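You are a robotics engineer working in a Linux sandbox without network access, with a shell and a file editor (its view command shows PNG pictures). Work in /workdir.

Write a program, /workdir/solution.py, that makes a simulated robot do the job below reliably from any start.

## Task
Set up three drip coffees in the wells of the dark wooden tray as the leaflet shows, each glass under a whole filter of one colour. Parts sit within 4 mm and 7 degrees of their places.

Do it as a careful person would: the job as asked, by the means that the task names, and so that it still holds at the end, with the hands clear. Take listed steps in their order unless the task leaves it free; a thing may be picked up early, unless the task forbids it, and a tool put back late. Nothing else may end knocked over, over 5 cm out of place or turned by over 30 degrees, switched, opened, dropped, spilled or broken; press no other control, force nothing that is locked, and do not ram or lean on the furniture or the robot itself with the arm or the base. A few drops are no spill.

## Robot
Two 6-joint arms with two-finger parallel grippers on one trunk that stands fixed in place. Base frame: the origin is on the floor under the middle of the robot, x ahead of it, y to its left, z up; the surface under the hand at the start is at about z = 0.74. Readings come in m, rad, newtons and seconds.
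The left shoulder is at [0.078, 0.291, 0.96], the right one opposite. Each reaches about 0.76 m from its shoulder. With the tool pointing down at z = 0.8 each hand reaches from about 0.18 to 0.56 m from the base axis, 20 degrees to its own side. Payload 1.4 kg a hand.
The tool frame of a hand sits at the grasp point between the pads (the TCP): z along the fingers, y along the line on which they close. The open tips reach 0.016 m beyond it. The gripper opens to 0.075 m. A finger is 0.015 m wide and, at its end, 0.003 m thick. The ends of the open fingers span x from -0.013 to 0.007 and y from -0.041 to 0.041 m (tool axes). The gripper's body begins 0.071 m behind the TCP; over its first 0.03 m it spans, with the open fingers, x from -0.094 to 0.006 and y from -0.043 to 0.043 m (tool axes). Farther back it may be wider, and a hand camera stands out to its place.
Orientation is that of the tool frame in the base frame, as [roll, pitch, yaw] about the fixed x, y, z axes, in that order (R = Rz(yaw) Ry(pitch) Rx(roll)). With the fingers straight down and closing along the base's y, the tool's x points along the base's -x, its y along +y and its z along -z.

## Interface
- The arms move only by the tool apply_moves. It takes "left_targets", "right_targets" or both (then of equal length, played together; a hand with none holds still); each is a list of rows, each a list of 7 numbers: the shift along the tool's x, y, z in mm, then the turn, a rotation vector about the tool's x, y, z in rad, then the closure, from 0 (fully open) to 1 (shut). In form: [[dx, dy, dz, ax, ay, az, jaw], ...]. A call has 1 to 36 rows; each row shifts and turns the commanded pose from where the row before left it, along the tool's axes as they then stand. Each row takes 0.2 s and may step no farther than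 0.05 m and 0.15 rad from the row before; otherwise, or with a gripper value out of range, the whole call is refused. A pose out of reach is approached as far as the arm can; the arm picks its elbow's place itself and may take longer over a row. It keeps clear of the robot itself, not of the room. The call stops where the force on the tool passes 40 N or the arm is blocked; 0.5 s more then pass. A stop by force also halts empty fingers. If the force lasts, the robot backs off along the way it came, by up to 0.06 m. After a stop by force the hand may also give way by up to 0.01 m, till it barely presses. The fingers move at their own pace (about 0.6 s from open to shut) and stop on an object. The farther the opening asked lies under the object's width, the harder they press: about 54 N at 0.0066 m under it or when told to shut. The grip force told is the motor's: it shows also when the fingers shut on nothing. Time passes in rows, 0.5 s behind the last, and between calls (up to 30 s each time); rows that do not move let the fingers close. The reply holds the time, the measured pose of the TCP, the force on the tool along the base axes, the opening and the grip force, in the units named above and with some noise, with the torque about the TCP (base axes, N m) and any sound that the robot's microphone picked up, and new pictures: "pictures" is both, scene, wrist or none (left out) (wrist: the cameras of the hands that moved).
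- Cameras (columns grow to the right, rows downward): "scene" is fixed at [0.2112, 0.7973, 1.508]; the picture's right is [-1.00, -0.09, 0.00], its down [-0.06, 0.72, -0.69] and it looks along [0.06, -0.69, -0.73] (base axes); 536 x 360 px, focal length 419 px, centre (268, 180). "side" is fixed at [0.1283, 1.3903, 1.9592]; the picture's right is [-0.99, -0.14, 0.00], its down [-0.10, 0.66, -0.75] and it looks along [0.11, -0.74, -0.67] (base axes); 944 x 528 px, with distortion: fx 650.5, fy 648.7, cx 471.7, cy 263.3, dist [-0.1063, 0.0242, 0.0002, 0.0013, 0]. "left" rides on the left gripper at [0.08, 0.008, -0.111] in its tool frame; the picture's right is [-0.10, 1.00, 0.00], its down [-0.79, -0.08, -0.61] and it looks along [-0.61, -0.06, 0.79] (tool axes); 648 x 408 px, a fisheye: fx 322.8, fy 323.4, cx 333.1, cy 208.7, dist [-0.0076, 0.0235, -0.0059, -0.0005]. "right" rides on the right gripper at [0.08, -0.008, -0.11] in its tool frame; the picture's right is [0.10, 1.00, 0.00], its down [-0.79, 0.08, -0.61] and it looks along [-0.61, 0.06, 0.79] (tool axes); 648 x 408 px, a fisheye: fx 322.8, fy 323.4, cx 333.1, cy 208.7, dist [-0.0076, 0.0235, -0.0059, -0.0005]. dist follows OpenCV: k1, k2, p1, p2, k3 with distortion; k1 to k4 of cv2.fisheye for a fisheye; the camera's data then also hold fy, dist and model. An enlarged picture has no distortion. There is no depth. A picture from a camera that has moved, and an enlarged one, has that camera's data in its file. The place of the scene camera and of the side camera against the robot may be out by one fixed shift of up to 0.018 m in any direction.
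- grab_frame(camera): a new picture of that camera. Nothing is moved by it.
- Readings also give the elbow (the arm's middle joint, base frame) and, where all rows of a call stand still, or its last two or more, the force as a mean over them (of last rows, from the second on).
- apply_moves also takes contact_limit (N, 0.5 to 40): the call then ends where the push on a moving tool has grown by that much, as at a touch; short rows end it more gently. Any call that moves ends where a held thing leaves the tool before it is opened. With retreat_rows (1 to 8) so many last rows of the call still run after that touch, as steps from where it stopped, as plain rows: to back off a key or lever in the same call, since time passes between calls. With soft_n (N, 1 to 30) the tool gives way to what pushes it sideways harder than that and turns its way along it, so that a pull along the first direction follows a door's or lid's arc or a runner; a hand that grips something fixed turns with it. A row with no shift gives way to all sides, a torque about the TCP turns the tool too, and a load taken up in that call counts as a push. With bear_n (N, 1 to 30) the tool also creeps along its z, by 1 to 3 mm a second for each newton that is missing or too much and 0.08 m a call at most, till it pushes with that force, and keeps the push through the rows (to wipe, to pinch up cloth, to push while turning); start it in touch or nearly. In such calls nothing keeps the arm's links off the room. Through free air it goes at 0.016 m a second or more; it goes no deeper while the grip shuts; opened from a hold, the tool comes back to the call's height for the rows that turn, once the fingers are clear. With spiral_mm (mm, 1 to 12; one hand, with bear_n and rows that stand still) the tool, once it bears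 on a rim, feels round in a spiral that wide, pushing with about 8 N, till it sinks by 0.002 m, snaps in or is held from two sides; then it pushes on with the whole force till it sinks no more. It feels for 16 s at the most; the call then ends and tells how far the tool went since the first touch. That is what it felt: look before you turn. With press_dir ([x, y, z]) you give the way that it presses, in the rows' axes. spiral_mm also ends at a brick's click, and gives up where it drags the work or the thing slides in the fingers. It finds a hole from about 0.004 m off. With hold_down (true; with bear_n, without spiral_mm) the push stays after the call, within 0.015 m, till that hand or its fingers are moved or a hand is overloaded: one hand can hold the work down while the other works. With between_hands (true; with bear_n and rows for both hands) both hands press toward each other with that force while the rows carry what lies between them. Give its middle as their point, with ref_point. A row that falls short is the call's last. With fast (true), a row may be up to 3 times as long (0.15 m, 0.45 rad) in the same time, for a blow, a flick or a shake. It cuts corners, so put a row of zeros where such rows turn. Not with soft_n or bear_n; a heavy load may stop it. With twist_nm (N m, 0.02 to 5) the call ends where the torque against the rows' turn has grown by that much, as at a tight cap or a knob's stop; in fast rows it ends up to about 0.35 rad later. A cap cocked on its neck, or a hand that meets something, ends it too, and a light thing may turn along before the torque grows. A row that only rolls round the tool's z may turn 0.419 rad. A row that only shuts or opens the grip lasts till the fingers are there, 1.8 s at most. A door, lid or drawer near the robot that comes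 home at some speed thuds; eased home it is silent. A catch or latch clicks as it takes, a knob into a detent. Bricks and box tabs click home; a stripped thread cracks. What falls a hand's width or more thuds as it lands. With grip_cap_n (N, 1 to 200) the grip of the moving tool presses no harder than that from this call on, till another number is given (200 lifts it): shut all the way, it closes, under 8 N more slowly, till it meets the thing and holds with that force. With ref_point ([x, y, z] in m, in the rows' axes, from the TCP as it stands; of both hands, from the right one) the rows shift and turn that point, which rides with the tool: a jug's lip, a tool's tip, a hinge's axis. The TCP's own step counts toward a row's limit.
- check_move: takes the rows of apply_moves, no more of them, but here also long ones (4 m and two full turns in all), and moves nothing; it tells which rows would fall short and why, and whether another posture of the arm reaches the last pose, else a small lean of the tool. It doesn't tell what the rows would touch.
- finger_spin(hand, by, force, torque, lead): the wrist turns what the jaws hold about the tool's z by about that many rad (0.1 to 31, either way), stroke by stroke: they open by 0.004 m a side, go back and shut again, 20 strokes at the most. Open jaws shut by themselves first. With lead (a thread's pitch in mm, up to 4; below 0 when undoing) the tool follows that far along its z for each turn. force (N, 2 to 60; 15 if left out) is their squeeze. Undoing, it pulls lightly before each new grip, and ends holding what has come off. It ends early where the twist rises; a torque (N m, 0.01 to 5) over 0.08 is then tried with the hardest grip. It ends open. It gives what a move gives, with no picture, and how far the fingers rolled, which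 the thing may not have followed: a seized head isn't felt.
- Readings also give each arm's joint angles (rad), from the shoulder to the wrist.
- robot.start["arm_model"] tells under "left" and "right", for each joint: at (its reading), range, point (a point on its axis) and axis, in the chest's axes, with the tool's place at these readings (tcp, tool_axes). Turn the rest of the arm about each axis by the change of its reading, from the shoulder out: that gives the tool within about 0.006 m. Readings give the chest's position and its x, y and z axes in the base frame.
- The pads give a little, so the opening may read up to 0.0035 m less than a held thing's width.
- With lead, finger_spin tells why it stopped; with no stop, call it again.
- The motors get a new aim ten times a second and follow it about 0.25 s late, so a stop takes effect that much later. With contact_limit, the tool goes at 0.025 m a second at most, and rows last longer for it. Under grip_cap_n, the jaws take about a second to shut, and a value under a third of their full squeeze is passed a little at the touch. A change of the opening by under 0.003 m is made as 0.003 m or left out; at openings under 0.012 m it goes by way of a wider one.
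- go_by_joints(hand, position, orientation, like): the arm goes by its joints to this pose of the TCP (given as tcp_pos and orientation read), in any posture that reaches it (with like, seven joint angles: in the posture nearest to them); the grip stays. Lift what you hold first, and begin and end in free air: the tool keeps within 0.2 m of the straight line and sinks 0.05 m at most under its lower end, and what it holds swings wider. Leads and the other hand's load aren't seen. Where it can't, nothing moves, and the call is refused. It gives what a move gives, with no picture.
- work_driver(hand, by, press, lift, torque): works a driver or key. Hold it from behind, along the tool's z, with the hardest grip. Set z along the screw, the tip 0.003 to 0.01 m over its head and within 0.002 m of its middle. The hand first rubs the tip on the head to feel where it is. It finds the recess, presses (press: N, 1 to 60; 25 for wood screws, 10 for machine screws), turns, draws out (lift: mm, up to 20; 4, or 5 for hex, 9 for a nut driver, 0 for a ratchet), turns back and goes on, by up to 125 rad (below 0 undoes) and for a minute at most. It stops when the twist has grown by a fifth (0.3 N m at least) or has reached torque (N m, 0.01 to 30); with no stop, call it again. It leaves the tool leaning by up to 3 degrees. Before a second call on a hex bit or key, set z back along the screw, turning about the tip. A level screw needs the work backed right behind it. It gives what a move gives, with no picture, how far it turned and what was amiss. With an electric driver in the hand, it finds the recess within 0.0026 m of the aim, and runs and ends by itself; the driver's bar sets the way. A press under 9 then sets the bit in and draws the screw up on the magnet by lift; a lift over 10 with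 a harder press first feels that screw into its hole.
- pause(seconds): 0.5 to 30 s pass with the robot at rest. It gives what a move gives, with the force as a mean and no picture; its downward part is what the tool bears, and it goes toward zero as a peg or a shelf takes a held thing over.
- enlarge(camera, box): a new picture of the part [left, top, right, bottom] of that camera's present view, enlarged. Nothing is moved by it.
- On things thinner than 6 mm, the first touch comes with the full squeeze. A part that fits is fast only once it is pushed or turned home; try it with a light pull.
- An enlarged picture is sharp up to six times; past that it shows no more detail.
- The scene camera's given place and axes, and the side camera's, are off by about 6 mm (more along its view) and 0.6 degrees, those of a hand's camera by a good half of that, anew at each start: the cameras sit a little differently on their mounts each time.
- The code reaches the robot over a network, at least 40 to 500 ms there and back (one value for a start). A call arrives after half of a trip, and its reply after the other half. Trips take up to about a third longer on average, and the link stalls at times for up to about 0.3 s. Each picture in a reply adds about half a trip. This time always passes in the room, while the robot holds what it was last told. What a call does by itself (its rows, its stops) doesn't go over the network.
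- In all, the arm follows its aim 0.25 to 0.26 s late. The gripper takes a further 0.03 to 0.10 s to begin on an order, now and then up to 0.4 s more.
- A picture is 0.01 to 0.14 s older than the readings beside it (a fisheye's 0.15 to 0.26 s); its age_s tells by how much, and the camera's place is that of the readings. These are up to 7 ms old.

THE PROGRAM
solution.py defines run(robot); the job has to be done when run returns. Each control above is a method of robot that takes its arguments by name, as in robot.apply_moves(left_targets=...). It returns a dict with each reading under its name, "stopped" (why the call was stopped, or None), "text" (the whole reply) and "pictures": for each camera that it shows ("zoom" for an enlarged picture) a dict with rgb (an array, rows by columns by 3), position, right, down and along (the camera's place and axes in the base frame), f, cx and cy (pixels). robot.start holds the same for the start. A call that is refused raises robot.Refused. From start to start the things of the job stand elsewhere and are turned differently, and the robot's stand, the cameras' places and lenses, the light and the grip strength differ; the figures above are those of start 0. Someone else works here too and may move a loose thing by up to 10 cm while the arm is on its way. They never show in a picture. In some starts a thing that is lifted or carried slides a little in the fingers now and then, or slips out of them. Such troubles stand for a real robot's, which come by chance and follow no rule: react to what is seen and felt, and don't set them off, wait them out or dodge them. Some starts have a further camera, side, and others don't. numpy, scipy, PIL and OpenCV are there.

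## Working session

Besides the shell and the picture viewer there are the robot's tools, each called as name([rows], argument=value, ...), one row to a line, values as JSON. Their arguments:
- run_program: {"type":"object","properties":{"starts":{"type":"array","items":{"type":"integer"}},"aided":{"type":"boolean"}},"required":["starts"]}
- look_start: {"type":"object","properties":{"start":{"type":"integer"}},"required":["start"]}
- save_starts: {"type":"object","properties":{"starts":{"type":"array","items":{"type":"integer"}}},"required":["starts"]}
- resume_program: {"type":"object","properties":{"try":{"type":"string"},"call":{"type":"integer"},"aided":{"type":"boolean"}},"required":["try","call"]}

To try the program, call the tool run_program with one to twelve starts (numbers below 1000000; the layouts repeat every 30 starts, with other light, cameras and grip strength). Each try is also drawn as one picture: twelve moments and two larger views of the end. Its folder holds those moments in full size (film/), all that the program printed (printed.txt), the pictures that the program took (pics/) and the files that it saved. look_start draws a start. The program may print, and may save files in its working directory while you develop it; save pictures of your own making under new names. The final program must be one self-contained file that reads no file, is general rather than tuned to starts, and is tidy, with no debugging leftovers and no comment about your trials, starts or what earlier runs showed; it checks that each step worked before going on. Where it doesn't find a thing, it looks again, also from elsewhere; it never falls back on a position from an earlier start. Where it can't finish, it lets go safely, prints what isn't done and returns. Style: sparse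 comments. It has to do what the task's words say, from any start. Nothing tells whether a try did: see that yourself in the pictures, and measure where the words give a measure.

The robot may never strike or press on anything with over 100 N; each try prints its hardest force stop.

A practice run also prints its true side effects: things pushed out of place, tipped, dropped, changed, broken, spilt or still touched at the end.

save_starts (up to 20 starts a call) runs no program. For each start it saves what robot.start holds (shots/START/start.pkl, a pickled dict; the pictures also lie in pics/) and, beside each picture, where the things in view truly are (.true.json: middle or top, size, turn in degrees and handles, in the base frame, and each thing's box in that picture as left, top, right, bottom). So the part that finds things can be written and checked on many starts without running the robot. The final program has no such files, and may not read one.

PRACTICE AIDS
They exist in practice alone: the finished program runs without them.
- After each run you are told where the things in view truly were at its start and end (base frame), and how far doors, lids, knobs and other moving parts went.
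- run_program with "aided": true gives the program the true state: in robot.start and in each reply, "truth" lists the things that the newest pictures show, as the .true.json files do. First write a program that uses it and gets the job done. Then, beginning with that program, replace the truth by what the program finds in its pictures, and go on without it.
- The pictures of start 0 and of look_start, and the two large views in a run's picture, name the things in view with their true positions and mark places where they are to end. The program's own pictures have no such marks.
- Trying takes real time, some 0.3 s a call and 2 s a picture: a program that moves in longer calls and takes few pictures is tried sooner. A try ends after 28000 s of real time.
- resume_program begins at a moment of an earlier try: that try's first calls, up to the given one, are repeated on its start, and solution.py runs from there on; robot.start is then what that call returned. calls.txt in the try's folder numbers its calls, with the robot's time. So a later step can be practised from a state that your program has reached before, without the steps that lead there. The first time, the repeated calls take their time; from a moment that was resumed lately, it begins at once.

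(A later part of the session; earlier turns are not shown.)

```bash
cd /workdir && cat src/d_arm.py src/e_world.py
```

```text
# ---------------------------------------------------------------- arms

class Belief:
    """One Kalman state for the errors of both arms and the places of all things."""

    def __init__(self):
        self.x, self.P = np.zeros(0), np.zeros((0, 0))

    def add(self, sigmas):
        index = len(self.x) + np.arange(len(sigmas))
        self.x, self.P = np.r_[self.x, np.zeros(len(sigmas))], block_diag(self.P, spread(sigmas))
        return index

    def forget(self, index, mean, sigmas, keep=0.0):
        self.x[index] = keep * self.x[index] + (1 - keep) * np.asarray(mean)
        self.P[index] *= keep
        self.P[:, index] *= keep
        self.P[index, index] += (1 - keep ** 2) * np.square(sigmas)

    def slope(self, function, index, x):
        value, H = function(x), np.zeros((6, len(x)))
        for i in index:
            H[:, i] = (function(x + 1e-6 * (np.arange(len(x)) == i)) - value) / 1e-6
        return value, H

    def update(self, misfit, index, weights, noise, limit=np.inf):
        """Drives weights @ misfit(x) toward zero, unless that is too unlikely."""
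        x = self.x
        for _ in range(2):
            value, H = self.slope(misfit, index, x)
            value, H = weights @ (value + H @ (self.x - x)), weights @ H
            S = H @ self.P @ H.T + noise
            gain = np.linalg.solve(S, H @ self.P).T
            x = self.x - gain @ value
        if value @ np.linalg.solve(S, value) > limit:
            return False
        P = self.P - gain @ S @ gain.T
        self.x, self.P = x, (P + P.T) / 2
        return True


class Chain:
    """An arm as six angles: swing, shoulder, elbow, wrist pitch, wrist yaw and roll."""

    def __init__(self, model, chest):
        points, axes = np.array(model["point"]) + chest, unit(model["axis"])
        tool = Pose(np.array(model["tcp"]) + chest, np.array(model["tool_axes"]).T)
        self.base = np.r_[points[0, :2], points[1, 2]]
        plane = np.array([np.cross(axes[1], UP), UP])
        wrist = points[6] + axes[6] * ((points[5] - points[6]) @ axes[6])
        self.offset = plane[0] @ (points[1] - self.base)
        self.links = np.linalg.norm(np.diff([points[1], points[3], points[4], wrist], axis=0) @ plane.T, axis=1)
        self.wrist = tool.into(wrist)
        sign = np.sign([axes[0, 2], 1, 1, 1, axes[5] @ np.cross(tool.R[:, 2], axes[1]), axes[6] @ tool.R[:, 2]])
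        room = (np.array(model["range"]) - np.array(model["at"])[:, None])[[0, 1, 3, 4, 5, 6]]
        self.low, self.high = np.sort(self.angles(tool)[:, None] + room * sign[:, None]).T

    def solve(self, p, R):
        """The angles for many poses at once, and the reach left over."""
        w = p + R @ self.wrist - self.base
        swing = np.arctan2(w[..., 1], w[..., 0])
        out = np.stack([np.cos(swing), np.sin(swing), 0 * swing], -1)
        across, y, z = np.cross(UP, out), R[..., 1], R[..., 2]
        pitch = np.arctan2((z * out).sum(-1), z[..., 2]) % (2 * np.pi)
        yaw = np.arcsin(np.clip((z * across).sum(-1), -1, 1))
        side = unit(np.cross(across, z))
        roll = np.arctan2(-(y * side).sum(-1), (y * np.cross(z, side)).sum(-1))
        a, b, c = self.links
        r, h = (w * out).sum(-1) - self.offset - c * np.sin(pitch), w[..., 2] - c * np.cos(pitch)
        elbow = np.arccos(np.clip((r * r + h * h - a * a - b * b) / (2 * a * b), -1, 1))
        shoulder = np.arctan2(r, h) - np.arctan2(b * np.sin(elbow), a + b * np.cos(elbow))
        return np.stack([swing, shoulder, elbow, pitch - shoulder - elbow, yaw, roll], -1), a + b - np.hypot(r, h)

    def angles(self, pose):
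        return self.solve(pose.p, pose.R)[0]

    def pose(self, angles):
        swing, pitch, links = angles[..., :1], np.cumsum(angles[..., 1:4], -1), self.links[:, None]
        out = np.concatenate([np.cos(swing), np.sin(swing), 0 * swing], -1)
        wrist = self.base + out * (self.offset + np.sin(pitch) @ links) + UP * (np.cos(pitch) @ links)
        R = Rotation.from_euler("ZYX", np.concatenate([swing, pitch[..., 2:], -angles[..., 4:5]], -1)).as_matrix()
        R = R @ rot(angles[..., 5:] * UP)
        return Pose(wrist - R @ self.wrist, R)

    def swing(self, p):
        return np.arctan2(p[1] - self.base[1], p[0] - self.base[0])


class Trouble(Exception):
    pass


@dataclass
class Shot:
    arm: object
    picture: dict
    angles: np.ndarray
    opening: float


class Arm:
    """Moves in true poses: the belief holds how far the joints, the tool and the base are from their readings."""
    STEADY = np.repeat([0.04, 0.003, 0.02, 0.004], [6, 3, 3, 3])
    PASSING = np.repeat([0.0012, 0.005], 3)
    FRICTION = np.radians([0.3, 0.8, 0.5, 0.55, 0.55, 0.45])
    PLAY = np.radians([0.3, 1.1, 0.3, 0.5, 0.5, 0.5])  # what a joint needs extra to turn back
    WIDEST = 0.075

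    def __init__(self, robot, name, belief):
        self.robot, self.name, self.belief = robot, name, belief
        self.side = 1 if name == "left" else -1
        self.chain = Chain(robot.start["arm_model"][name], np.array(robot.start["chest position"]))
        self.index = belief.add(np.r_[self.STEADY, self.PASSING])
        self.jaw, self.load, self.grip = 0.0, None, None
        self.way, self.adrift, self.parked = np.ones(6), True, False
        self.take(robot.start)
        self.aim, self.seen_at = self.chain.pose(self.angles), self.angles
        self.lens = robot.start["pictures"][name]
        self.mount = self.aim.inv() @ camera_of(self.lens)
        # taken together, the errors leave the fingertips within millimetres of their reading
        middle = np.array([0.42, 0.1 * self.side, 0.82])
        read = Pose(middle, tool_rot(self.chain.swing(middle), 0.3))
        belief.update(lambda x: self.tool_at(self.chain.angles(read), x) - read, self.index[:15], np.eye(3, 6),
                      spread([0.003] * 3))

    def take(self, reply):
        R = Rotation.from_euler("xyz", reply[self.name + "_orientation"]).as_matrix()
        self.angles = self.chain.angles(Pose(np.array(reply[self.name + "_tcp_pos"]), R))
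        self.opening, self.joints = reply[self.name + "_opening"], list(reply[self.name + "_joint angles"])
        self.short = f"{self.name} hand out of reach" in reply.get("text", "")
        self.adrift |= self.short

    def call(self, control, **arguments):
        try:
            return getattr(self.robot, control)(**arguments)
        except self.robot.Refused as refusal:
            raise Trouble(f"{control} was refused: {refusal}") from refusal

    def tool_at(self, angles, x):
        e = x[self.index]
        tool = self.chain.pose(angles + e[:6]) @ Pose(e[6:9], rot(e[9:12]))
        return tool.moved(e[15:] + np.r_[e[12:15], 0, 0, 0])

    def solve(self, p, R):
        e = self.belief.x[self.index]
        R = rot(-e[18:]) @ R @ rot(-e[9:12])
        angles, spare = self.chain.solve(p - e[12:15] - e[15:18] - R @ e[6:9], R)
        return angles - e[:6], spare

    def angles_for(self, tool):
        return self.solve(tool.p, tool.R)[0]

    @property
    def tool(self):
        return self.tool_at(self.angles, self.belief.x)

    @property
    def empty(self):
        return self.opening < 0.002

    def arrive(self, angles):
        keep = np.exp(-0.01 - np.linalg.norm(angles - self.seen_at))
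        self.belief.forget(self.index[15:], 0, self.PASSING, keep)
        self.seen_at = angles

    def send(self, aims, step):
        """Runs through these commanded angles; tells why the arm stopped early, if it did."""
        rows, aim = [], self.aim
        low, high = self.chain.low + 0.01, self.chain.high - 0.01
        for goal in (self.chain.pose(np.clip(angles, low, high)) for angles in aims):
            change = goal - aim
            count = int(max(np.linalg.norm(change[:3]) / step, np.linalg.norm(change[3:]) / 0.13)) + 1
            for left in range(count, 0, -1):
                shift, turn = (goal - aim).reshape(2, 3) @ aim.R / left
                shift, turn = np.round(shift / MM, 1), np.round(turn, 3)  # as finely as the robot takes them
                aim = aim @ Pose(shift * MM, rot(turn))
                rows.append(([*map(float, np.r_[shift, turn]), self.jaw], aim))
        for first in range(0, len(rows), 36):
            targets, reached = zip(*rows[first:first + 36])
            reply = self.call("apply_moves", **{self.name + "_targets": list(targets)})
            self.take(reply)
            self.aim, self.parked = reached[-1], False
            measured = self.chain.pose(self.angles)
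            if reply["stopped"] or self.short and np.linalg.norm((self.aim - measured) * np.repeat([1, 0.1], 3)) > 0.025:
                self.aim, self.adrift = measured, True
                raise Trouble(f"the {self.name} arm stopped: {reply['stopped'] or 'it cannot go there'}")

    def follow(self, tools, step=0.03):
        """Passes through these poses, each joint led by its friction."""
        path = np.array([self.angles] + [self.angles_for(tool) for tool in tools])
        turns = np.diff(path, axis=0)
        for turn in turns:
            self.way = np.where(np.abs(turn) > 0.0015, np.sign(turn), self.way)
        self.send(path[1:] + 0.6 * self.FRICTION * np.clip(turns / 0.004, -1, 1), step)

    def straight(self, tool, step=0.015):
        start = self.tool
        change = tool - start
        count = int(max(np.linalg.norm(change[:3]) / (0.8 * step), np.linalg.norm(change[3:]) / 0.1)) + 1
        self.follow([start.moved(change * (k + 1) / count) for k in range(count)], step)

    def nudge(self, point, goal):
        """One step of feedback that brings a point of the tool, with the tool's axes, to a pose close by."""
        def at(angles):
            return self.tool_at(angles, self.belief.x) @ upright(point)

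        now, weights = at(self.angles), 1 / np.array([0.0005, 0.0005, 0.001, 0.003, 0.003, 0.003])
        slope = np.array([(at(self.angles + step) - now) * weights for step in 1e-5 * np.eye(6)]) / 1e-5
        turn = np.linalg.solve(slope @ slope.T + np.eye(6) / 0.03 ** 2, slope @ (weights * (goal - now)))
        back = turn * self.way < -0.0015
        self.way = np.where(back, -self.way, self.way)
        lag = self.chain.angles(self.aim) - self.angles + back * self.way * self.PLAY
        self.send([self.angles + np.clip(lag, -0.06, 0.06) + 0.85 * turn], 0.005)

    def anchor(self):
        """Makes the commanded pose known again, in free air."""
        aim = self.chain.pose(self.angles)
        with suppress(Trouble):
            self.take(self.call("go_by_joints", hand=self.name, position=aim.p.tolist(), like=self.joints,
                                orientation=Rotation.from_matrix(aim.R).as_euler("xyz").tolist()))
            self.aim, self.adrift = aim, False

    def open_to(self, width, **options):
        self.jaw = float(np.clip(1 - width / self.WIDEST, 0, 1))
        self.take(self.call("apply_moves", **{self.name + "_targets": [[0] * 6 + [self.jaw]] * 3}, **options))

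    def shoot(self, around=None):
        """An undistorted picture of these points of the tool frame, or a wide one."""
        box = np.array([-210, -200, 210, 40])
        if around is not None:
            q = self.mount.into(around)
            uv = self.lens["f"] * unit(q[:, :2]) * np.arctan2(flat(q), q[:, 2])[:, None]
            box = np.clip(np.r_[uv.min(0), uv.max(0)], [-220, -200, -160, -160], [160, 60, 220, 110])
        box = np.maximum(box + [self.lens["cx"], self.lens["cy"]] * 2, 0)
        self.take(self.call("pause", seconds=0.5))
        reply = self.call("enlarge", camera=self.name, box=[int(edge) for edge in box])
        return Shot(self, reply["pictures"]["zoom"], self.angles, self.opening)

    def calibrate(self):
        """Finds where the camera truly sits from the outline of the fingers."""
        shot = self.shoot(np.array([[7, -55, -10], [7, 55, -10], [7, 0, -50], [20, 0, 30]]) * MM)
        prior = spread_about(self.mount.p, 0.004, 0.005)
        fit = View(shot.picture, self.mount).fit(Fingers(shot.opening), upright([0, 0, 0]), prior)
        if fit is None or fit.quality < 0.7:
            return False
        self.mount = fit.pose.inv() @ self.mount
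        return True


# ---------------------------------------------------------------- what is where

RAIL = 0.024
MARKS = {"glass": [(29.3, 77), (24.5, 20)], "plate": [(41, 8), (31, 15.4)], "chamber": [(26.5, 56), (29.5, 56)],
         "press": [(24.5, 3)], "lid": [(31, 7)], "tray": [(27.3, 18)]}  # the clearest circles, in mm
CLEAR = {"glass": 0.57, "plate": 0.6, "chamber": 0.68, "press": 0.61, "lid": 0.68, "tray": 0.6}  # least fit of a find


class Part:
    def __init__(self, belief, kind, colour):
        self.belief, self.kind, self.colour = belief, kind, colour
        self.index = belief.add(np.zeros(4))
        self.standing = False  # its place is known and no hand holds it
        self.slot = None  # which coffee it has become part of
        self.merit, self.sightings = 0.0, 0  # how clearly and how often it has been seen there
        self.slant = np.eye(3)
        self.tries, self.last_seen = 0, None

    def __str__(self):
        return f"{self.colour} {self.kind}"

    def pose_in(self, x):
        return Pose(x[self.index[:3]], self.slant @ rot(UP * x[self.index[3]]))

    @property
    def pose(self):
        return self.pose_in(self.belief.x)

    @property
    def askew(self):
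        return self.slant[2, 2] < 1

    @property
    def toppled(self):
        return self.kind in TOPPLED and self.slant[2, 2] < 0.5

    @property
    def shape(self):
        return TOPPLED[self.kind][0] if self.toppled else SHAPES[self.kind]

    @property
    def sighted(self):
        return self.standing and self.merit > 0

    @property
    def sure(self):
        return self.sighted and self.sightings > 1 + self.askew

    def put(self, p, sigma, yaw=0.0):
        turns = self.kind == "tray"
        self.belief.forget(self.index, [*p, yaw * turns], [sigma, sigma, 0.0003, 0.2 * turns])
        self.standing, self.slant = True, np.eye(3)

    def lay(self, fit):
        """Notes a sighting that is not upright."""
        self.belief.forget(self.index, [*fit.pose.p, 0], [0.005, 0.005, 0.005, 0])
        self.standing, self.slant = True, levelled(fit.pose.R[:, 2]).T
        self.merit, self.sightings = fit.merit, 1

    def loosen(self, sigma):
        self.belief.P[self.index[:2], self.index[:2]] += sigma ** 2


class World:
    def __init__(self, belief):
        self.belief = belief
        self.tray = Part(belief, "tray", "wooden")
        self.parts = [Part(belief, kind, "clear" if kind == "glass" else colour)
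                      for kind in KINDS for colour in COLOURS]
        self.blank = belief.x.copy(), belief.P.copy()

    def standing(self):
        return [part for part in [self.tray] + self.parts if part.standing]

    def unsure(self):
        return [part for part in [self.tray] + self.parts if not part.sure]

    def start_over(self):
        self.belief.x, self.belief.P = map(np.copy, self.blank)
        for part in self.standing():
            part.standing = False

    def take_stock(self, shots):
        """Finds the things in the survey's pictures; the richest go first, as they pin down the arms' errors best."""
        def richness(shot):
            self.start_over()
            return len(self.digest(shot, search=True)[1])

        shots = sorted(shots, key=richness, reverse=True)
        for first in (0, 2, 4, 1):
            self.start_over()
            for shot in shots[first:] + shots[:first]:
                self.digest(shot, search=True)
            if len(self.unsure()) < 5:
                return

    def aim_view(self, view, shot, subject=None, centre=None):
        """Sets the view's camera as now believed, and all that may hide the subject."""
        arm = shot.arm
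        tool = arm.tool_at(shot.angles, self.belief.x)
        view.camera = tool @ arm.mount
        view.blockers = [(Fingers(shot.opening), tool), (Stand, upright([0, 0, 0]))]
        if arm.load not in (None, subject):
            view.blockers.append((arm.load.shape, tool @ arm.grip))
        if centre is not None:
            sight = unit(centre - view.camera.p)
            for part in self.standing():
                pose = part.pose
                miss = np.linalg.norm(np.cross(pose.p - view.camera.p, sight))
                if part is not subject and miss < part.shape.radius + subject.shape.radius + 0.06:
                    view.blockers.append((part.shape, pose))

    def misfit(self, shot, part, seen):
        arm = shot.arm
        return (lambda x: arm.tool_at(shot.angles, x) @ arm.mount @ seen - part.pose_in(x)), np.r_[arm.index, part.index]

    def track(self, view, shot, part, slack=(0.001, 0.02)):
        """Fits a part about where it is believed to be."""
        pose = part.pose
        self.aim_view(view, shot, part, pose.p)
        _, H = self.belief.slope(*self.misfit(shot, part, view.camera.inv() @ pose), self.belief.x)
        fit = view.fit(part.shape, pose, H @ self.belief.P @ H.T + spread(np.repeat(slack, 3)))
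        least = 0.33 if part.kind == "lid" and part.slot is not None else 0.45  # a seated lid has faint edges
        return fit if fit and fit.share > part.shape.least and fit.quality > least else None

    def absorb(self, view, shot, part, fit, limit=30):
        sight = fit.pose.p - view.camera.p
        doubt = 0.002 + 0.25 * np.linalg.norm(sight) / (view.f * min(part.shape.radius, 0.25 * fit.share))
        floor = block_diag(np.outer(sight, sight) * doubt ** 2 + spread([0.0002] * 3),
                           spread([0.004 + doubt + 0.1 * part.askew] * 3))
        noise = 1.5 ** 2 * np.eye(6) + fit.grasp @ floor @ fit.grasp.T
        if not self.belief.update(*self.misfit(shot, part, view.camera.inv() @ fit.pose), fit.grasp, noise, limit):
            return False
        if part.askew:
            part.slant = levelled(fit.pose.R[:, 2]).T
        part.merit, part.sightings = max(part.merit, fit.merit), part.sightings + 1
        return True

    def in_sight(self, view, shot, part):
        """What share of a part's outline the view should show."""
        pose = part.pose
        self.aim_view(view, shot)
        reach = np.linalg.norm(pose.p - view.camera.p)
        if view.f / reach < 600 or not view.framed(pose.p, -view.f * part.shape.radius / reach):
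            return 0.0
        self.aim_view(view, shot, part, pose.p)
        return view.outline(part.shape, pose)[3]

    def looks_right(self, view, part, fit):
        """In a wide picture, a loose part has to match in colour too unless its outline leaves no doubt."""
        loose = part is not self.tray and part.slot is None
        if not loose or view.f > 600 or fit.share < 0.6 or part.sure and fit.quality > CLEAR[part.kind]:
            return True
        if part.toppled:
            return part.sure or view.wood is None or view.lying_match(part.kind, fit.pose).max() > 0.1
        return part.askew or colour_of(view, part.kind, fit.pose) in (part.colour, UNCLEAR)

    def digest(self, shot, search=False, skip=None):
        """Takes in a picture; gives its view and the things that it confirms."""
        shot.arm.arrive(shot.angles)
        view = View(shot.picture, None)
        self.aim_view(view, shot)
        confirmed, doubted = [], []
        for part in sorted(self.standing(), key=lambda part: np.linalg.norm(part.pose.p - view.camera.p)):
            sunk = part.kind == "press" and part.slot is not None
            share = 0.0 if part is skip or sunk else self.in_sight(view, shot, part)
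            if share > 1.2 * part.shape.least:
                fit = self.track(view, shot, part, (0.002, 0.05) if part.askew else (0.001, 0.02))
                if fit and self.looks_right(view, part, fit) and self.absorb(view, shot, part, fit):
                    confirmed.append(part)
                elif share > 0.7:
                    doubted.append(part)
        for part in doubted:
            part.merit = 0.0
        if search:
            self.search(view, shot, confirmed)
        self.aim_view(view, shot)
        return view, confirmed

    def guesses(self, view, shot):
        """What each circle in the picture could be, as (kind, pose, prior)."""
        self.aim_view(view, shot)
        eye, level = view.camera.p, TABLE + 0.02
        arm = shot.arm
        _, H = self.belief.slope(lambda x: arm.tool_at(shot.angles, x) @ arm.mount - view.camera, arm.index,
                                 self.belief.x)
        turn = (H @ self.belief.P @ H.T)[3:, 3:]
        for centre, radius in view.circles(level):
            row = np.r_[UP, np.cross(centre - eye, UP)] @ H
            slack = 0.012 + 2.5 * np.sqrt(row @ self.belief.P @ row)
            for kind, marks in MARKS.items():
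                for r, z in np.array(marks) * MM:
                    p = eye + (centre - eye) * r / radius - UP * z
                    if -slack < p[2] - TABLE < slack + RAIL * (kind != "tray") and lean(eye - p) < 1.2:
                        sight = (p - eye) * 0.03
                        prior = block_diag(np.outer(sight, sight) + spread([0.0015] * 3), turn + spread([0.02] * 3))
                        yield kind, upright(p), prior

    def search(self, view, shot, confirmed):
        """Looks all over a picture for the things that it has not confirmed."""
        found, wells = [], []
        for kind, guess, prior in self.guesses(view, shot):
            if kind == "tray":
                wells.append((guess, prior))
            elif not self.covered(view, guess.p + SHAPES[kind].middle, confirmed):
                fit = colour_of(view, kind, guess) and view.fit(SHAPES[kind], guess, prior)
                colour = fit and fit.share > 0.6 and fit.quality > CLEAR[kind] and colour_of(view, kind, fit.pose)
                if colour and colour != UNCLEAR and (self.on_tray(fit.pose.p) or on_wood(view, kind, fit.pose)):
                    found.append((kind, colour, fit))
        for well, prior in wells if self.tray not in confirmed else ():
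            for other, _ in wells:
                step = other.p - well.p
                if abs(flat(step) / Tray.pitch - 1) < 0.12 and abs(step[1]) > abs(step[0]):
                    guess = upright(well.p, azimuth(step) % np.pi)
                    fit = view.fit(self.tray.shape, guess, prior + spread([0] * 5, 0.03))
                    if fit and fit.share > 0.55 and fit.quality > CLEAR["tray"]:
                        found.append(("tray", self.tray.colour, fit))
        camera = view.camera
        for kind, colour, fit in sorted(found, key=lambda entry: (entry[0] != "plate", -entry[2].quality)):
            self.aim_view(view, shot)
            fit.pose = view.camera @ camera.inv() @ fit.pose
            if kind == "tray" or not self.covered(view, fit.pose.p + SHAPES[kind].middle, confirmed):
                part = self.identify(kind, colour, fit, confirmed)
                if part and self.settle(view, shot, part, fit):
                    confirmed.append(part)

    def search_toppled(self, view, shot, part):
        """Looks all over a picture for a part that lies on its side."""
        self.aim_view(view, shot)
        shape, best = TOPPLED[part.kind][0], 0.07
        others = [other for other in self.parts if other.standing and other is not part]
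        guesses = view.toppled(part.kind) if view.wood is not None else []
        for guess in islice((pose for pose in guesses if not self.covered(view, pose.out(shape.middle), others, 0.04)), 20):
            self.aim_view(view, shot, part, guess.p)
            fit = view.fit(shape, guess, spread_about(guess.R @ shape.middle, 0.003, np.array([0.02, 0.02, 0.07])))
            if fit and fit.share > 0.6 and fit.quality > 0.45 and on_wood(view, part.kind, fit.pose):
                score = fit.quality * view.lying_match(part.kind, fit.pose).max()
                if score > best:
                    best = score
                    part.lay(fit)

    @staticmethod
    def covered(view, point, parts, within=0.022):
        return any(part.kind != "tray" and np.linalg.norm(np.cross(
            part.pose.out(part.shape.middle) - view.camera.p, unit(point - view.camera.p))) < within for part in parts)

    def identify(self, kind, colour, fit, confirmed):
        """Which thing a new sighting is: one that stood about there, or one that is not where it was."""
        alike = [part for part in [self.tray] + self.parts if (part.kind, part.colour) == (kind, colour)
                 and part.slot is None and part not in confirmed]
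        alike.sort(key=lambda part: flat(part.pose.p - fit.pose.p))
        near = [part for part in alike if part.standing and flat(part.pose.p - fit.pose.p) < 0.04]
        lost = [part for part in alike if not part.sighted]
        weak = [part for part in alike if part.merit + 0.1 < fit.merit]
        return next(iter(near + lost + weak), None)

    def on_tray(self, p):
        return self.tray.standing and (np.abs(self.tray.pose.into(p)[:2]) < Tray.half).all()

    def settle(self, view, shot, part, fit):
        """Stands a part where it was seen, on what bears it there, unless something clearer stands there."""
        rivals = [other for other in self.parts if other.standing and part not in (other, self.tray)
                  and flat(other.pose.p - fit.pose.p) < max(other.shape.radius, part.shape.radius)]
        if any(other.slot is not None or other.merit > fit.merit + 0.2 * ((part.kind == "plate") - (other.kind == "plate"))
               for other in rivals):
            return False
        before = self.belief.x.copy(), self.belief.P.copy(), dict(vars(part))
        levels = [RAIL, 0.0] if part.kind == "plate" else [0.0]
        if part is not self.tray and self.on_tray(fit.pose.p):
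            in_well = abs((self.tray.pose.into(fit.pose.p)[0] / Tray.pitch + 0.5) % 1 - 0.5) * Tray.pitch < 0.006
            levels = [Tray.floor, Tray.height] if in_well else [Tray.height]
        for level in levels:
            part.put([*fit.pose.p[:2], TABLE + level], 0.1, azimuth(fit.pose.R[:, 0]))
            part.merit, part.sightings = 0.0, 0
            if self.absorb(view, shot, part, fit, 20):
                for other in rivals:
                    other.standing = False
                return True
        self.belief.x, self.belief.P = before[:2]
        vars(part).update(before[2])
        return False
```

```bash
cd /workdir && cat src/f_plan.py
```

```text
# ---------------------------------------------------------------- where a hand fits

@dataclass
class Handling:
    """Heights are over the part's own foot."""
    opening: float  # to go over it
    width: float  # as read while it is held
    tips: float  # height of the fingertips
    touch: float  # where the pads bear, over the fingertips
    seat: float  # over the foot of what it rests on
    depth: float  # how far it sinks into that


HANDLING = {kind: Handling(*np.array(sizes) * MM) for kind, sizes in {
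    "glass": (75, 60.5, 57, 14, 11, 7),
    "plate": (75, 64, 10.5, 3.5, 72, 6),
    "chamber": (75, 57, 36, 13, 7.6, 8),
    "press": (36, 11, 21, 7, 22, 34),
    "lid": (38, 14, 15, 7, 49.8, 6)}.items()}
CORNERS = np.array([(6.5, 0, -20), (6.5, 0, 16), (-4.15, 0, 15.9), (-27, 0, -10)]) * MM
PAD = join(line(a, b, 0.1 * MM) for a, b in zip(CORNERS, CORNERS[1:]))[0]
TILTS = np.linspace(-0.9, 1.2, 22)
TURNS = np.linspace(-2.0, 2.0, 21)
TIP = np.array([1, 0, 16]) * MM
HOVER, DRAG = 0.035, 0.08
SPARE = 0.007  # nearer than this to its full stretch an arm cannot be steered


def tip_height(tcp, R):
    return tcp[..., 2] + (R[..., 2, :] @ CORNERS.T).min(-1)


def grasp_at(kind, pose, heading, tilt):
    """The tool's place and axes that put the part's axis through the middle of the pads."""
    handling, R = HANDLING[kind], tool_rot(heading, tilt)
    ahead, _, up = np.moveaxis(tool_rot(0.0, tilt) @ PAD.T, -2, 0)
    lowest = up.min(-1, keepdims=True)
    ahead = np.where(up < lowest + handling.touch, ahead, np.nan)
    middle = (np.nanmin(ahead, -1, keepdims=True) + np.nanmax(ahead, -1, keepdims=True)) / 2
    tcp, R = pose.out(UP * (handling.tips - lowest) - np.cross(R[..., 1], UP) * middle), pose.R @ R
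    return tcp + UP * np.maximum(TABLE + min(handling.tips, 0.022) - tip_height(tcp, R), 0)[..., None], R


def hand_points(opening):
    """Points on the fingers, and on the rest of the hand, in the tool frame."""
    gap = opening / 2 / MM
    fingers = [(x, side * y, z) for z, thick in ((16, 3), (2, 5.5), (-12, 8), (-30, 16)) for side in (1, -1)
               for x in (7, 0.45 * z - 6, 0.9 * z - 19) for y in (gap, gap + thick)]
    rest = [(x, side * y, -52) for x in (7, -25, -60, -94) for y in (gap, gap + 24) for side in (1, -1)]
    rest += [(x, y, z) for x in (7, -44, -94) for y in (-45, 0, 45) for z in (-71, -101)]
    rest += [(x, y, z) for x, z in ((40, -125), (72, -125), (86, -142), (102, -129), (89, -111)) for y in (-20, 0, 20)]
    rest += [(x, y, z) for x in (-9, -130) for y in (-32, 0, 32) for z in (-136, -170, -205, -240)]
    return np.array(fingers) * MM, np.array(rest) * MM


def clearance(points, posts):
    """The least distance of each set of points from the posts (x, y, radius, top) and the robot's stand."""
    aside = np.hypot(points[..., :1] - posts[:, 0], points[..., 1:2] - posts[:, 1]) - posts[:, 2]
    return np.minimum(outside(aside, points[..., 2:] - posts[:, 3]).min(-1, initial=1.0), Stand.distance(points)).min(-1)


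def berth(arm, angles):
    """How far the hand is, at each set of angles, from where the robot halts it to spare its own body."""
    tool = arm.chain.pose(angles)
    points = tool.p[:, None] + np.vstack(hand_points(Arm.WIDEST)) @ tool.R.transpose(0, 2, 1)
    shoulder = flat(points - arm.chain.base) - np.interp(points[..., 2], [0.98, 1.02], [0.066, 0.056])
    return np.minimum(Stand.distance(points), shoulder).min(1) - 0.002


def veiled(arm, kind, pose, tcp, R):
    """What share of a part the beam hides from the hand's camera at these tool poses."""
    rim = pose.out(ring(*np.array(MARKS[kind][0]) * MM, 12)[0])
    return Stand.hides(rim, (tcp + R @ arm.mount.p)[..., None, :]).mean(-1)


def hand_costs(arm, tcp, R, opening, posts, beside, rise, ease, wall):
    """How awkward these tool poses are for reach and room; the fingers only mind the posts `beside`."""
    cost = 0 * tcp[..., 0]
    for z, least, weight in ((rise, 0.0, 0.5), (0.0, SPARE, 2.0)):
        angles, spare = arm.solve(tcp + UP * z, R)
        free = (angles > arm.chain.low + 0.06).all(-1) & (angles < arm.chain.high - 0.06).all(-1)
        cost += np.where(free & (spare > least), weight * np.maximum(1 - spare / ease, 0) ** 2, np.inf)
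    ok = np.isfinite(cost)
    if not ok.any():
        return cost
    fingers, rest = (tcp[ok][:, None] + points @ R[ok].transpose(0, 2, 1) for points in hand_points(opening))
    room = np.min([clearance(fingers, beside), clearance(rest, posts), rest[..., 2].min(-1) - TABLE,
                   (wall + 0.25 * (rest[..., 2] - TABLE) - rest[..., 0]).min(-1), berth(arm, angles[ok])], axis=0)
    cost[ok] += np.where(room > 0.003, 4 * np.maximum(1 - room / 0.022, 0) ** 2, np.inf)
    return cost


@dataclass
class Move:
    cost: float
    part: Part = None
    arm: Arm = None
    tilt: float = 0.0
    pick: float = 0.0  # headings
    place: float = 0.0
    slot: int = None  # the coffee that it goes to, or else
    spot: np.ndarray = None  # a place on the table
    reach: Pose = None  # for a part that is only dragged nearer: the tool's axes, and its place from the part


class Planner:
    FAIR = 4.0

    def __init__(self, world, arms):
        self.world, self.arms = world, arms
        self.stacks = [[], [], []]
        self.tried = []  # (arm, place, heading): a second try had better come from another side
        footprints = [part.pose.out(ring(0.012, 0, 8)[0]) for part in world.standing()]
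        self.ground = ConvexHull(np.vstack(footprints)[:, :2]).equations
        plates = np.array([part.pose.p for part in world.standing() if part.pose.p[2] > TABLE + RAIL - 0.002])
        along = unit(plates[plates[:, 0].argmax()] - plates[plates[:, 0].argmin()]) if len(plates) else None
        self.rail = [[*(p + along * step)[:2], 0.024, TABLE + RAIL]
                     for p in plates for step in np.linspace(-0.06, 0.06, 5)]

    def bearer(self, slot, kind):
        """What this part of a coffee rests on, once that is in place."""
        below = [self.world.tray] + self.stacks[slot]
        level = KINDS.index(kind) - (kind == "lid")
        return below[level] if level < len(below) else None

    def seat(self, slot, kind):
        """Where the foot of this part of a coffee belongs: on its bearer, and drawn toward the well's axis."""
        well = self.world.tray.pose.out(np.array([(1 - slot) * Tray.pitch, 0, 0]))
        bearer = self.bearer(slot, kind)
        if bearer is self.world.tray:
            base = well
        else:
            base = bearer.pose.p if bearer else self.seat(slot, KINDS[KINDS.index(kind) - 1 - (kind == "lid")])
        return base + np.r_[np.clip(0.5 * (well - base)[:2], -0.0007, 0.0007), HANDLING[kind].seat]

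    def posts(self, *without, built=0, loose=True):
        """All that stands about; `built` adds so many layers of the coffees ahead of time."""
        tray = self.world.tray.pose
        posts = [[*tray.out(np.array([x, y, 0]))[:2], 0.036, TABLE + Tray.height]
                 for x in np.linspace(-0.155, 0.155, 7) for y in (-0.028, 0.028)] + self.rail
        posts += [post(kind, upright(self.seat(slot, kind))) for slot in range(3) for kind in KINDS[:built]]
        posts += [post(part.kind, part.pose) for part in self.world.parts if part.standing and part not in without
                  and (part.slot is not None or loose and KINDS.index(part.kind) >= built - 1)]
        return np.array(posts)

    def wall(self, x, radius, bottom):
        """How far out the hand may go at table height: the leaflet may rise just behind a far part."""
        return x + radius + 0.025 if x > self.world.tray.pose.p[0] + 0.08 and bottom < TABLE + 0.01 else 1.0

    def costs(self, arm, kind, pose, posts, picking):
        """For each tilt, the least cost of holding a part at this pose, and the heading that has it."""
        handling, p, axis = HANDLING[kind], pose.p, pose.R[:, 2]
        x, _, radius, _ = post(kind, pose)
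        swing, bottom = arm.chain.swing(p), p[2] - SHAPES[kind].radius * flat(axis)
        fine = not picking and p[2] > TABLE + 0.005
        headings = swing + TURNS if lean(axis) < 0.2 else azimuth(axis) + np.linspace(0, 2 * np.pi, 36, endpoint=False)
        tcp, R = grasp_at(kind, pose, headings[None], TILTS[:, None])
        turn = azimuth(np.cross(R[..., 1], UP) @ rot(UP * swing))
        cost = np.where(np.abs(R[..., 2, 1]) < 0.21, 0.4 * turn ** 2 + 20 * R[..., 2, 1] ** 2, np.inf)
        cost += 1.5 * picking * veiled(arm, kind, pose, tcp + UP * 0.025, R)
        cost += hand_costs(arm, tcp, R, handling.opening if picking else min(handling.width + 0.013, Arm.WIDEST),
                           posts, posts[(flat(posts - np.r_[p, 0]) > 0.015) & (posts[:, 3] > bottom + 0.006)],
                           HOVER + handling.depth * (p[2] > TABLE + 0.05), 0.065 if fine else 0.035,
                           self.wall(x, radius, bottom))
        for other, place, heading in self.tried:
            if other is arm and flat(place - p) < 0.015 and abs(place[2] - p[2]) < 0.005:
                cost += 1.5 * (np.cos(headings - heading) > 0.9)
        bias = (TILTS - 0.3) ** 2 * (10 if fine else 3 * axis[2])
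        return cost.min(1) + np.where(fine & (np.abs(TILTS - 0.4) > 0.35), np.inf, bias), headings[cost.argmin(1)]

    def between(self, part, start, end, posts, **goal):
        best = Move(np.inf)
        for arm in self.arms:
            if max(flat(start.p - arm.chain.base), flat(end - arm.chain.base)) < 0.76:
                pick, picks = self.costs(arm, part.kind, start, posts, True)
                place, places = self.costs(arm, part.kind, upright(end), posts, False)
                k = np.argmin(pick + place)
                if pick[k] + place[k] < best.cost:
                    best = Move(pick[k] + place[k], part, arm, TILTS[k], picks[k], places[k], **goal)
        return best

    def direct(self, part, slot):
        return self.between(part, part.pose, self.seat(slot, part.kind), self.posts(part), slot=slot)

    def spots(self, radius, posts, near, count):
        """Free spots of the table, close to these points and apart from each other; and how cramped they are."""
        spots = np.mgrid[0.24:self.world.tray.pose.p[0] + 0.08:0.015, -0.55:0.55:0.015, TABLE:1].reshape(3, -1).T
        spots = spots[(spots[:, :2] @ self.ground[:, :2].T + self.ground[:, 2] < 0).all(1)]
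        room = clearance(spots[:, None] - UP, posts) - radius
        cramped = 4 * np.maximum(1 - room / 0.04, 0) ** 2
        order, chosen = np.argsort(cramped + sum(flat(spots - p) for p in near)), []
        for k in order[room[order] > 0.012]:
            if len(chosen) < count and all(flat(spots[k] - other) > 0.035 for other, _ in chosen):
                chosen.append((spots[k], cramped[k]))
        return chosen

    def aside(self, part, slot):
        """A move to a free spot of the table from where the part can reach its coffee when its turn comes."""
        now, later = self.posts(part), self.posts(part, built=KINDS.index(part.kind) + 1)
        start, seat, best = part.pose, self.seat(slot, part.kind), Move(np.inf)
        for spot, cramped in self.spots(part.shape.radius, self.posts(), (start.p, seat, seat), 40):
            move = self.between(part, start, spot, now, spot=spot)
            move.cost += cramped
            if move.cost < best.cost:
                move.cost += self.between(part, upright(spot), seat, later).cost
                best = min(best, move, key=lambda move: move.cost)
        return best

    def set_down(self, move):
        """A free spot of the table for a part that is already in the hand."""
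        posts, k, options = self.posts(), np.argmin(np.abs(TILTS - move.tilt)), [move]
        for spot, cramped in self.spots(move.part.shape.radius, posts, [move.arm.tool.p], 60):
            costs, headings = self.costs(move.arm, move.part.kind, upright(spot), posts, False)
            options.append(replace(move, cost=costs[k] + cramped, place=headings[k], slot=None, spot=spot))
        return min(options[1:] or options, key=lambda move: move.cost)

    def slots_for(self, part):
        if part.kind != "glass":
            return [COLOURS.index(part.colour)]
        return [slot for slot in range(3) if not self.stacks[slot]]

    def pick_cost(self, part, posts):
        return min(self.costs(arm, part.kind, part.pose, posts, True)[0].min() for arm in self.arms)

    def draw_in(self, part):
        """A move that hooks the shut fingers, laid on their side, over the knob of a part too far to be grasped."""
        arm = min(self.arms, key=lambda arm: flat(part.pose.p - arm.chain.base))
        if part.kind not in ("press", "lid") or flat(part.pose.p - arm.chain.base) < 0.66:
            return Move(np.inf)
        heading, posts = arm.chain.swing(part.pose.p), self.posts(part)
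        out = rot(UP * heading)[:, 0]
        R = np.vstack([tool_rot(heading, np.linspace(0.8, 1.3, 21)) @ rot(UP * roll) for roll in (-1.57, 1.57)])
        offset = out * 0.011 + UP * part.shape.height - R @ TIP
        cost = 4 * flat(R[..., 2]) + sum(hand_costs(arm, part.pose.p + offset - out * way, R, 0.0, posts, posts, HOVER,
                                                    0.02, 1.0) for way in (0.0, DRAG))
        k = cost.argmin()
        return Move(cost[k], part, arm, reach=Pose(offset[k], R[k]))

    def make_room(self, part):
        """A move that takes away a neighbour which keeps the hands from a part."""
        for other in self.world.parts:
            if (other.standing and other.slot is None and other is not part and other.tries < 3
                    and flat(other.pose.p - part.pose.p) < 0.2 and self.pick_cost(part, self.posts(part, other)) < np.inf):
                move = self.aside(other, self.slots_for(other)[0])
                if move.part:
                    return move
        return Move(np.inf)

    def choose(self, tasks):
        """The next move for these (part, slot) pairs; it first saves any part that would be walled in."""
        move = min((self.direct(*task) for task in tasks), key=lambda move: move.cost)
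        if move.cost > self.FAIR:
            relay = min((self.aside(*task) for task in tasks), key=lambda move: move.cost)
            if relay.cost + 1.5 < move.cost:
                return relay
        if move.part is None:
            stuck = [part for part, _ in tasks if self.pick_cost(part, self.posts(part)) == np.inf]
            helps = (way(part) for part in stuck for way in (self.make_room, self.draw_in))
            return next((move for move in helps if move.cost < np.inf), move)
        fixed = self.posts(loose=False)
        after = np.vstack([fixed, post(move.part.kind, upright(self.seat(move.slot, move.part.kind)))])
        for part in self.world.parts:
            if part.standing and part.slot is None and part is not move.part and part.tries < 3:
                cost = self.pick_cost(part, after)
                if cost > self.FAIR and cost > self.pick_cost(part, fixed) + 1.5:
                    rescue = self.aside(part, self.slots_for(part)[0])
                    if rescue.cost < cost + 2:
                        return rescue
        return move
```

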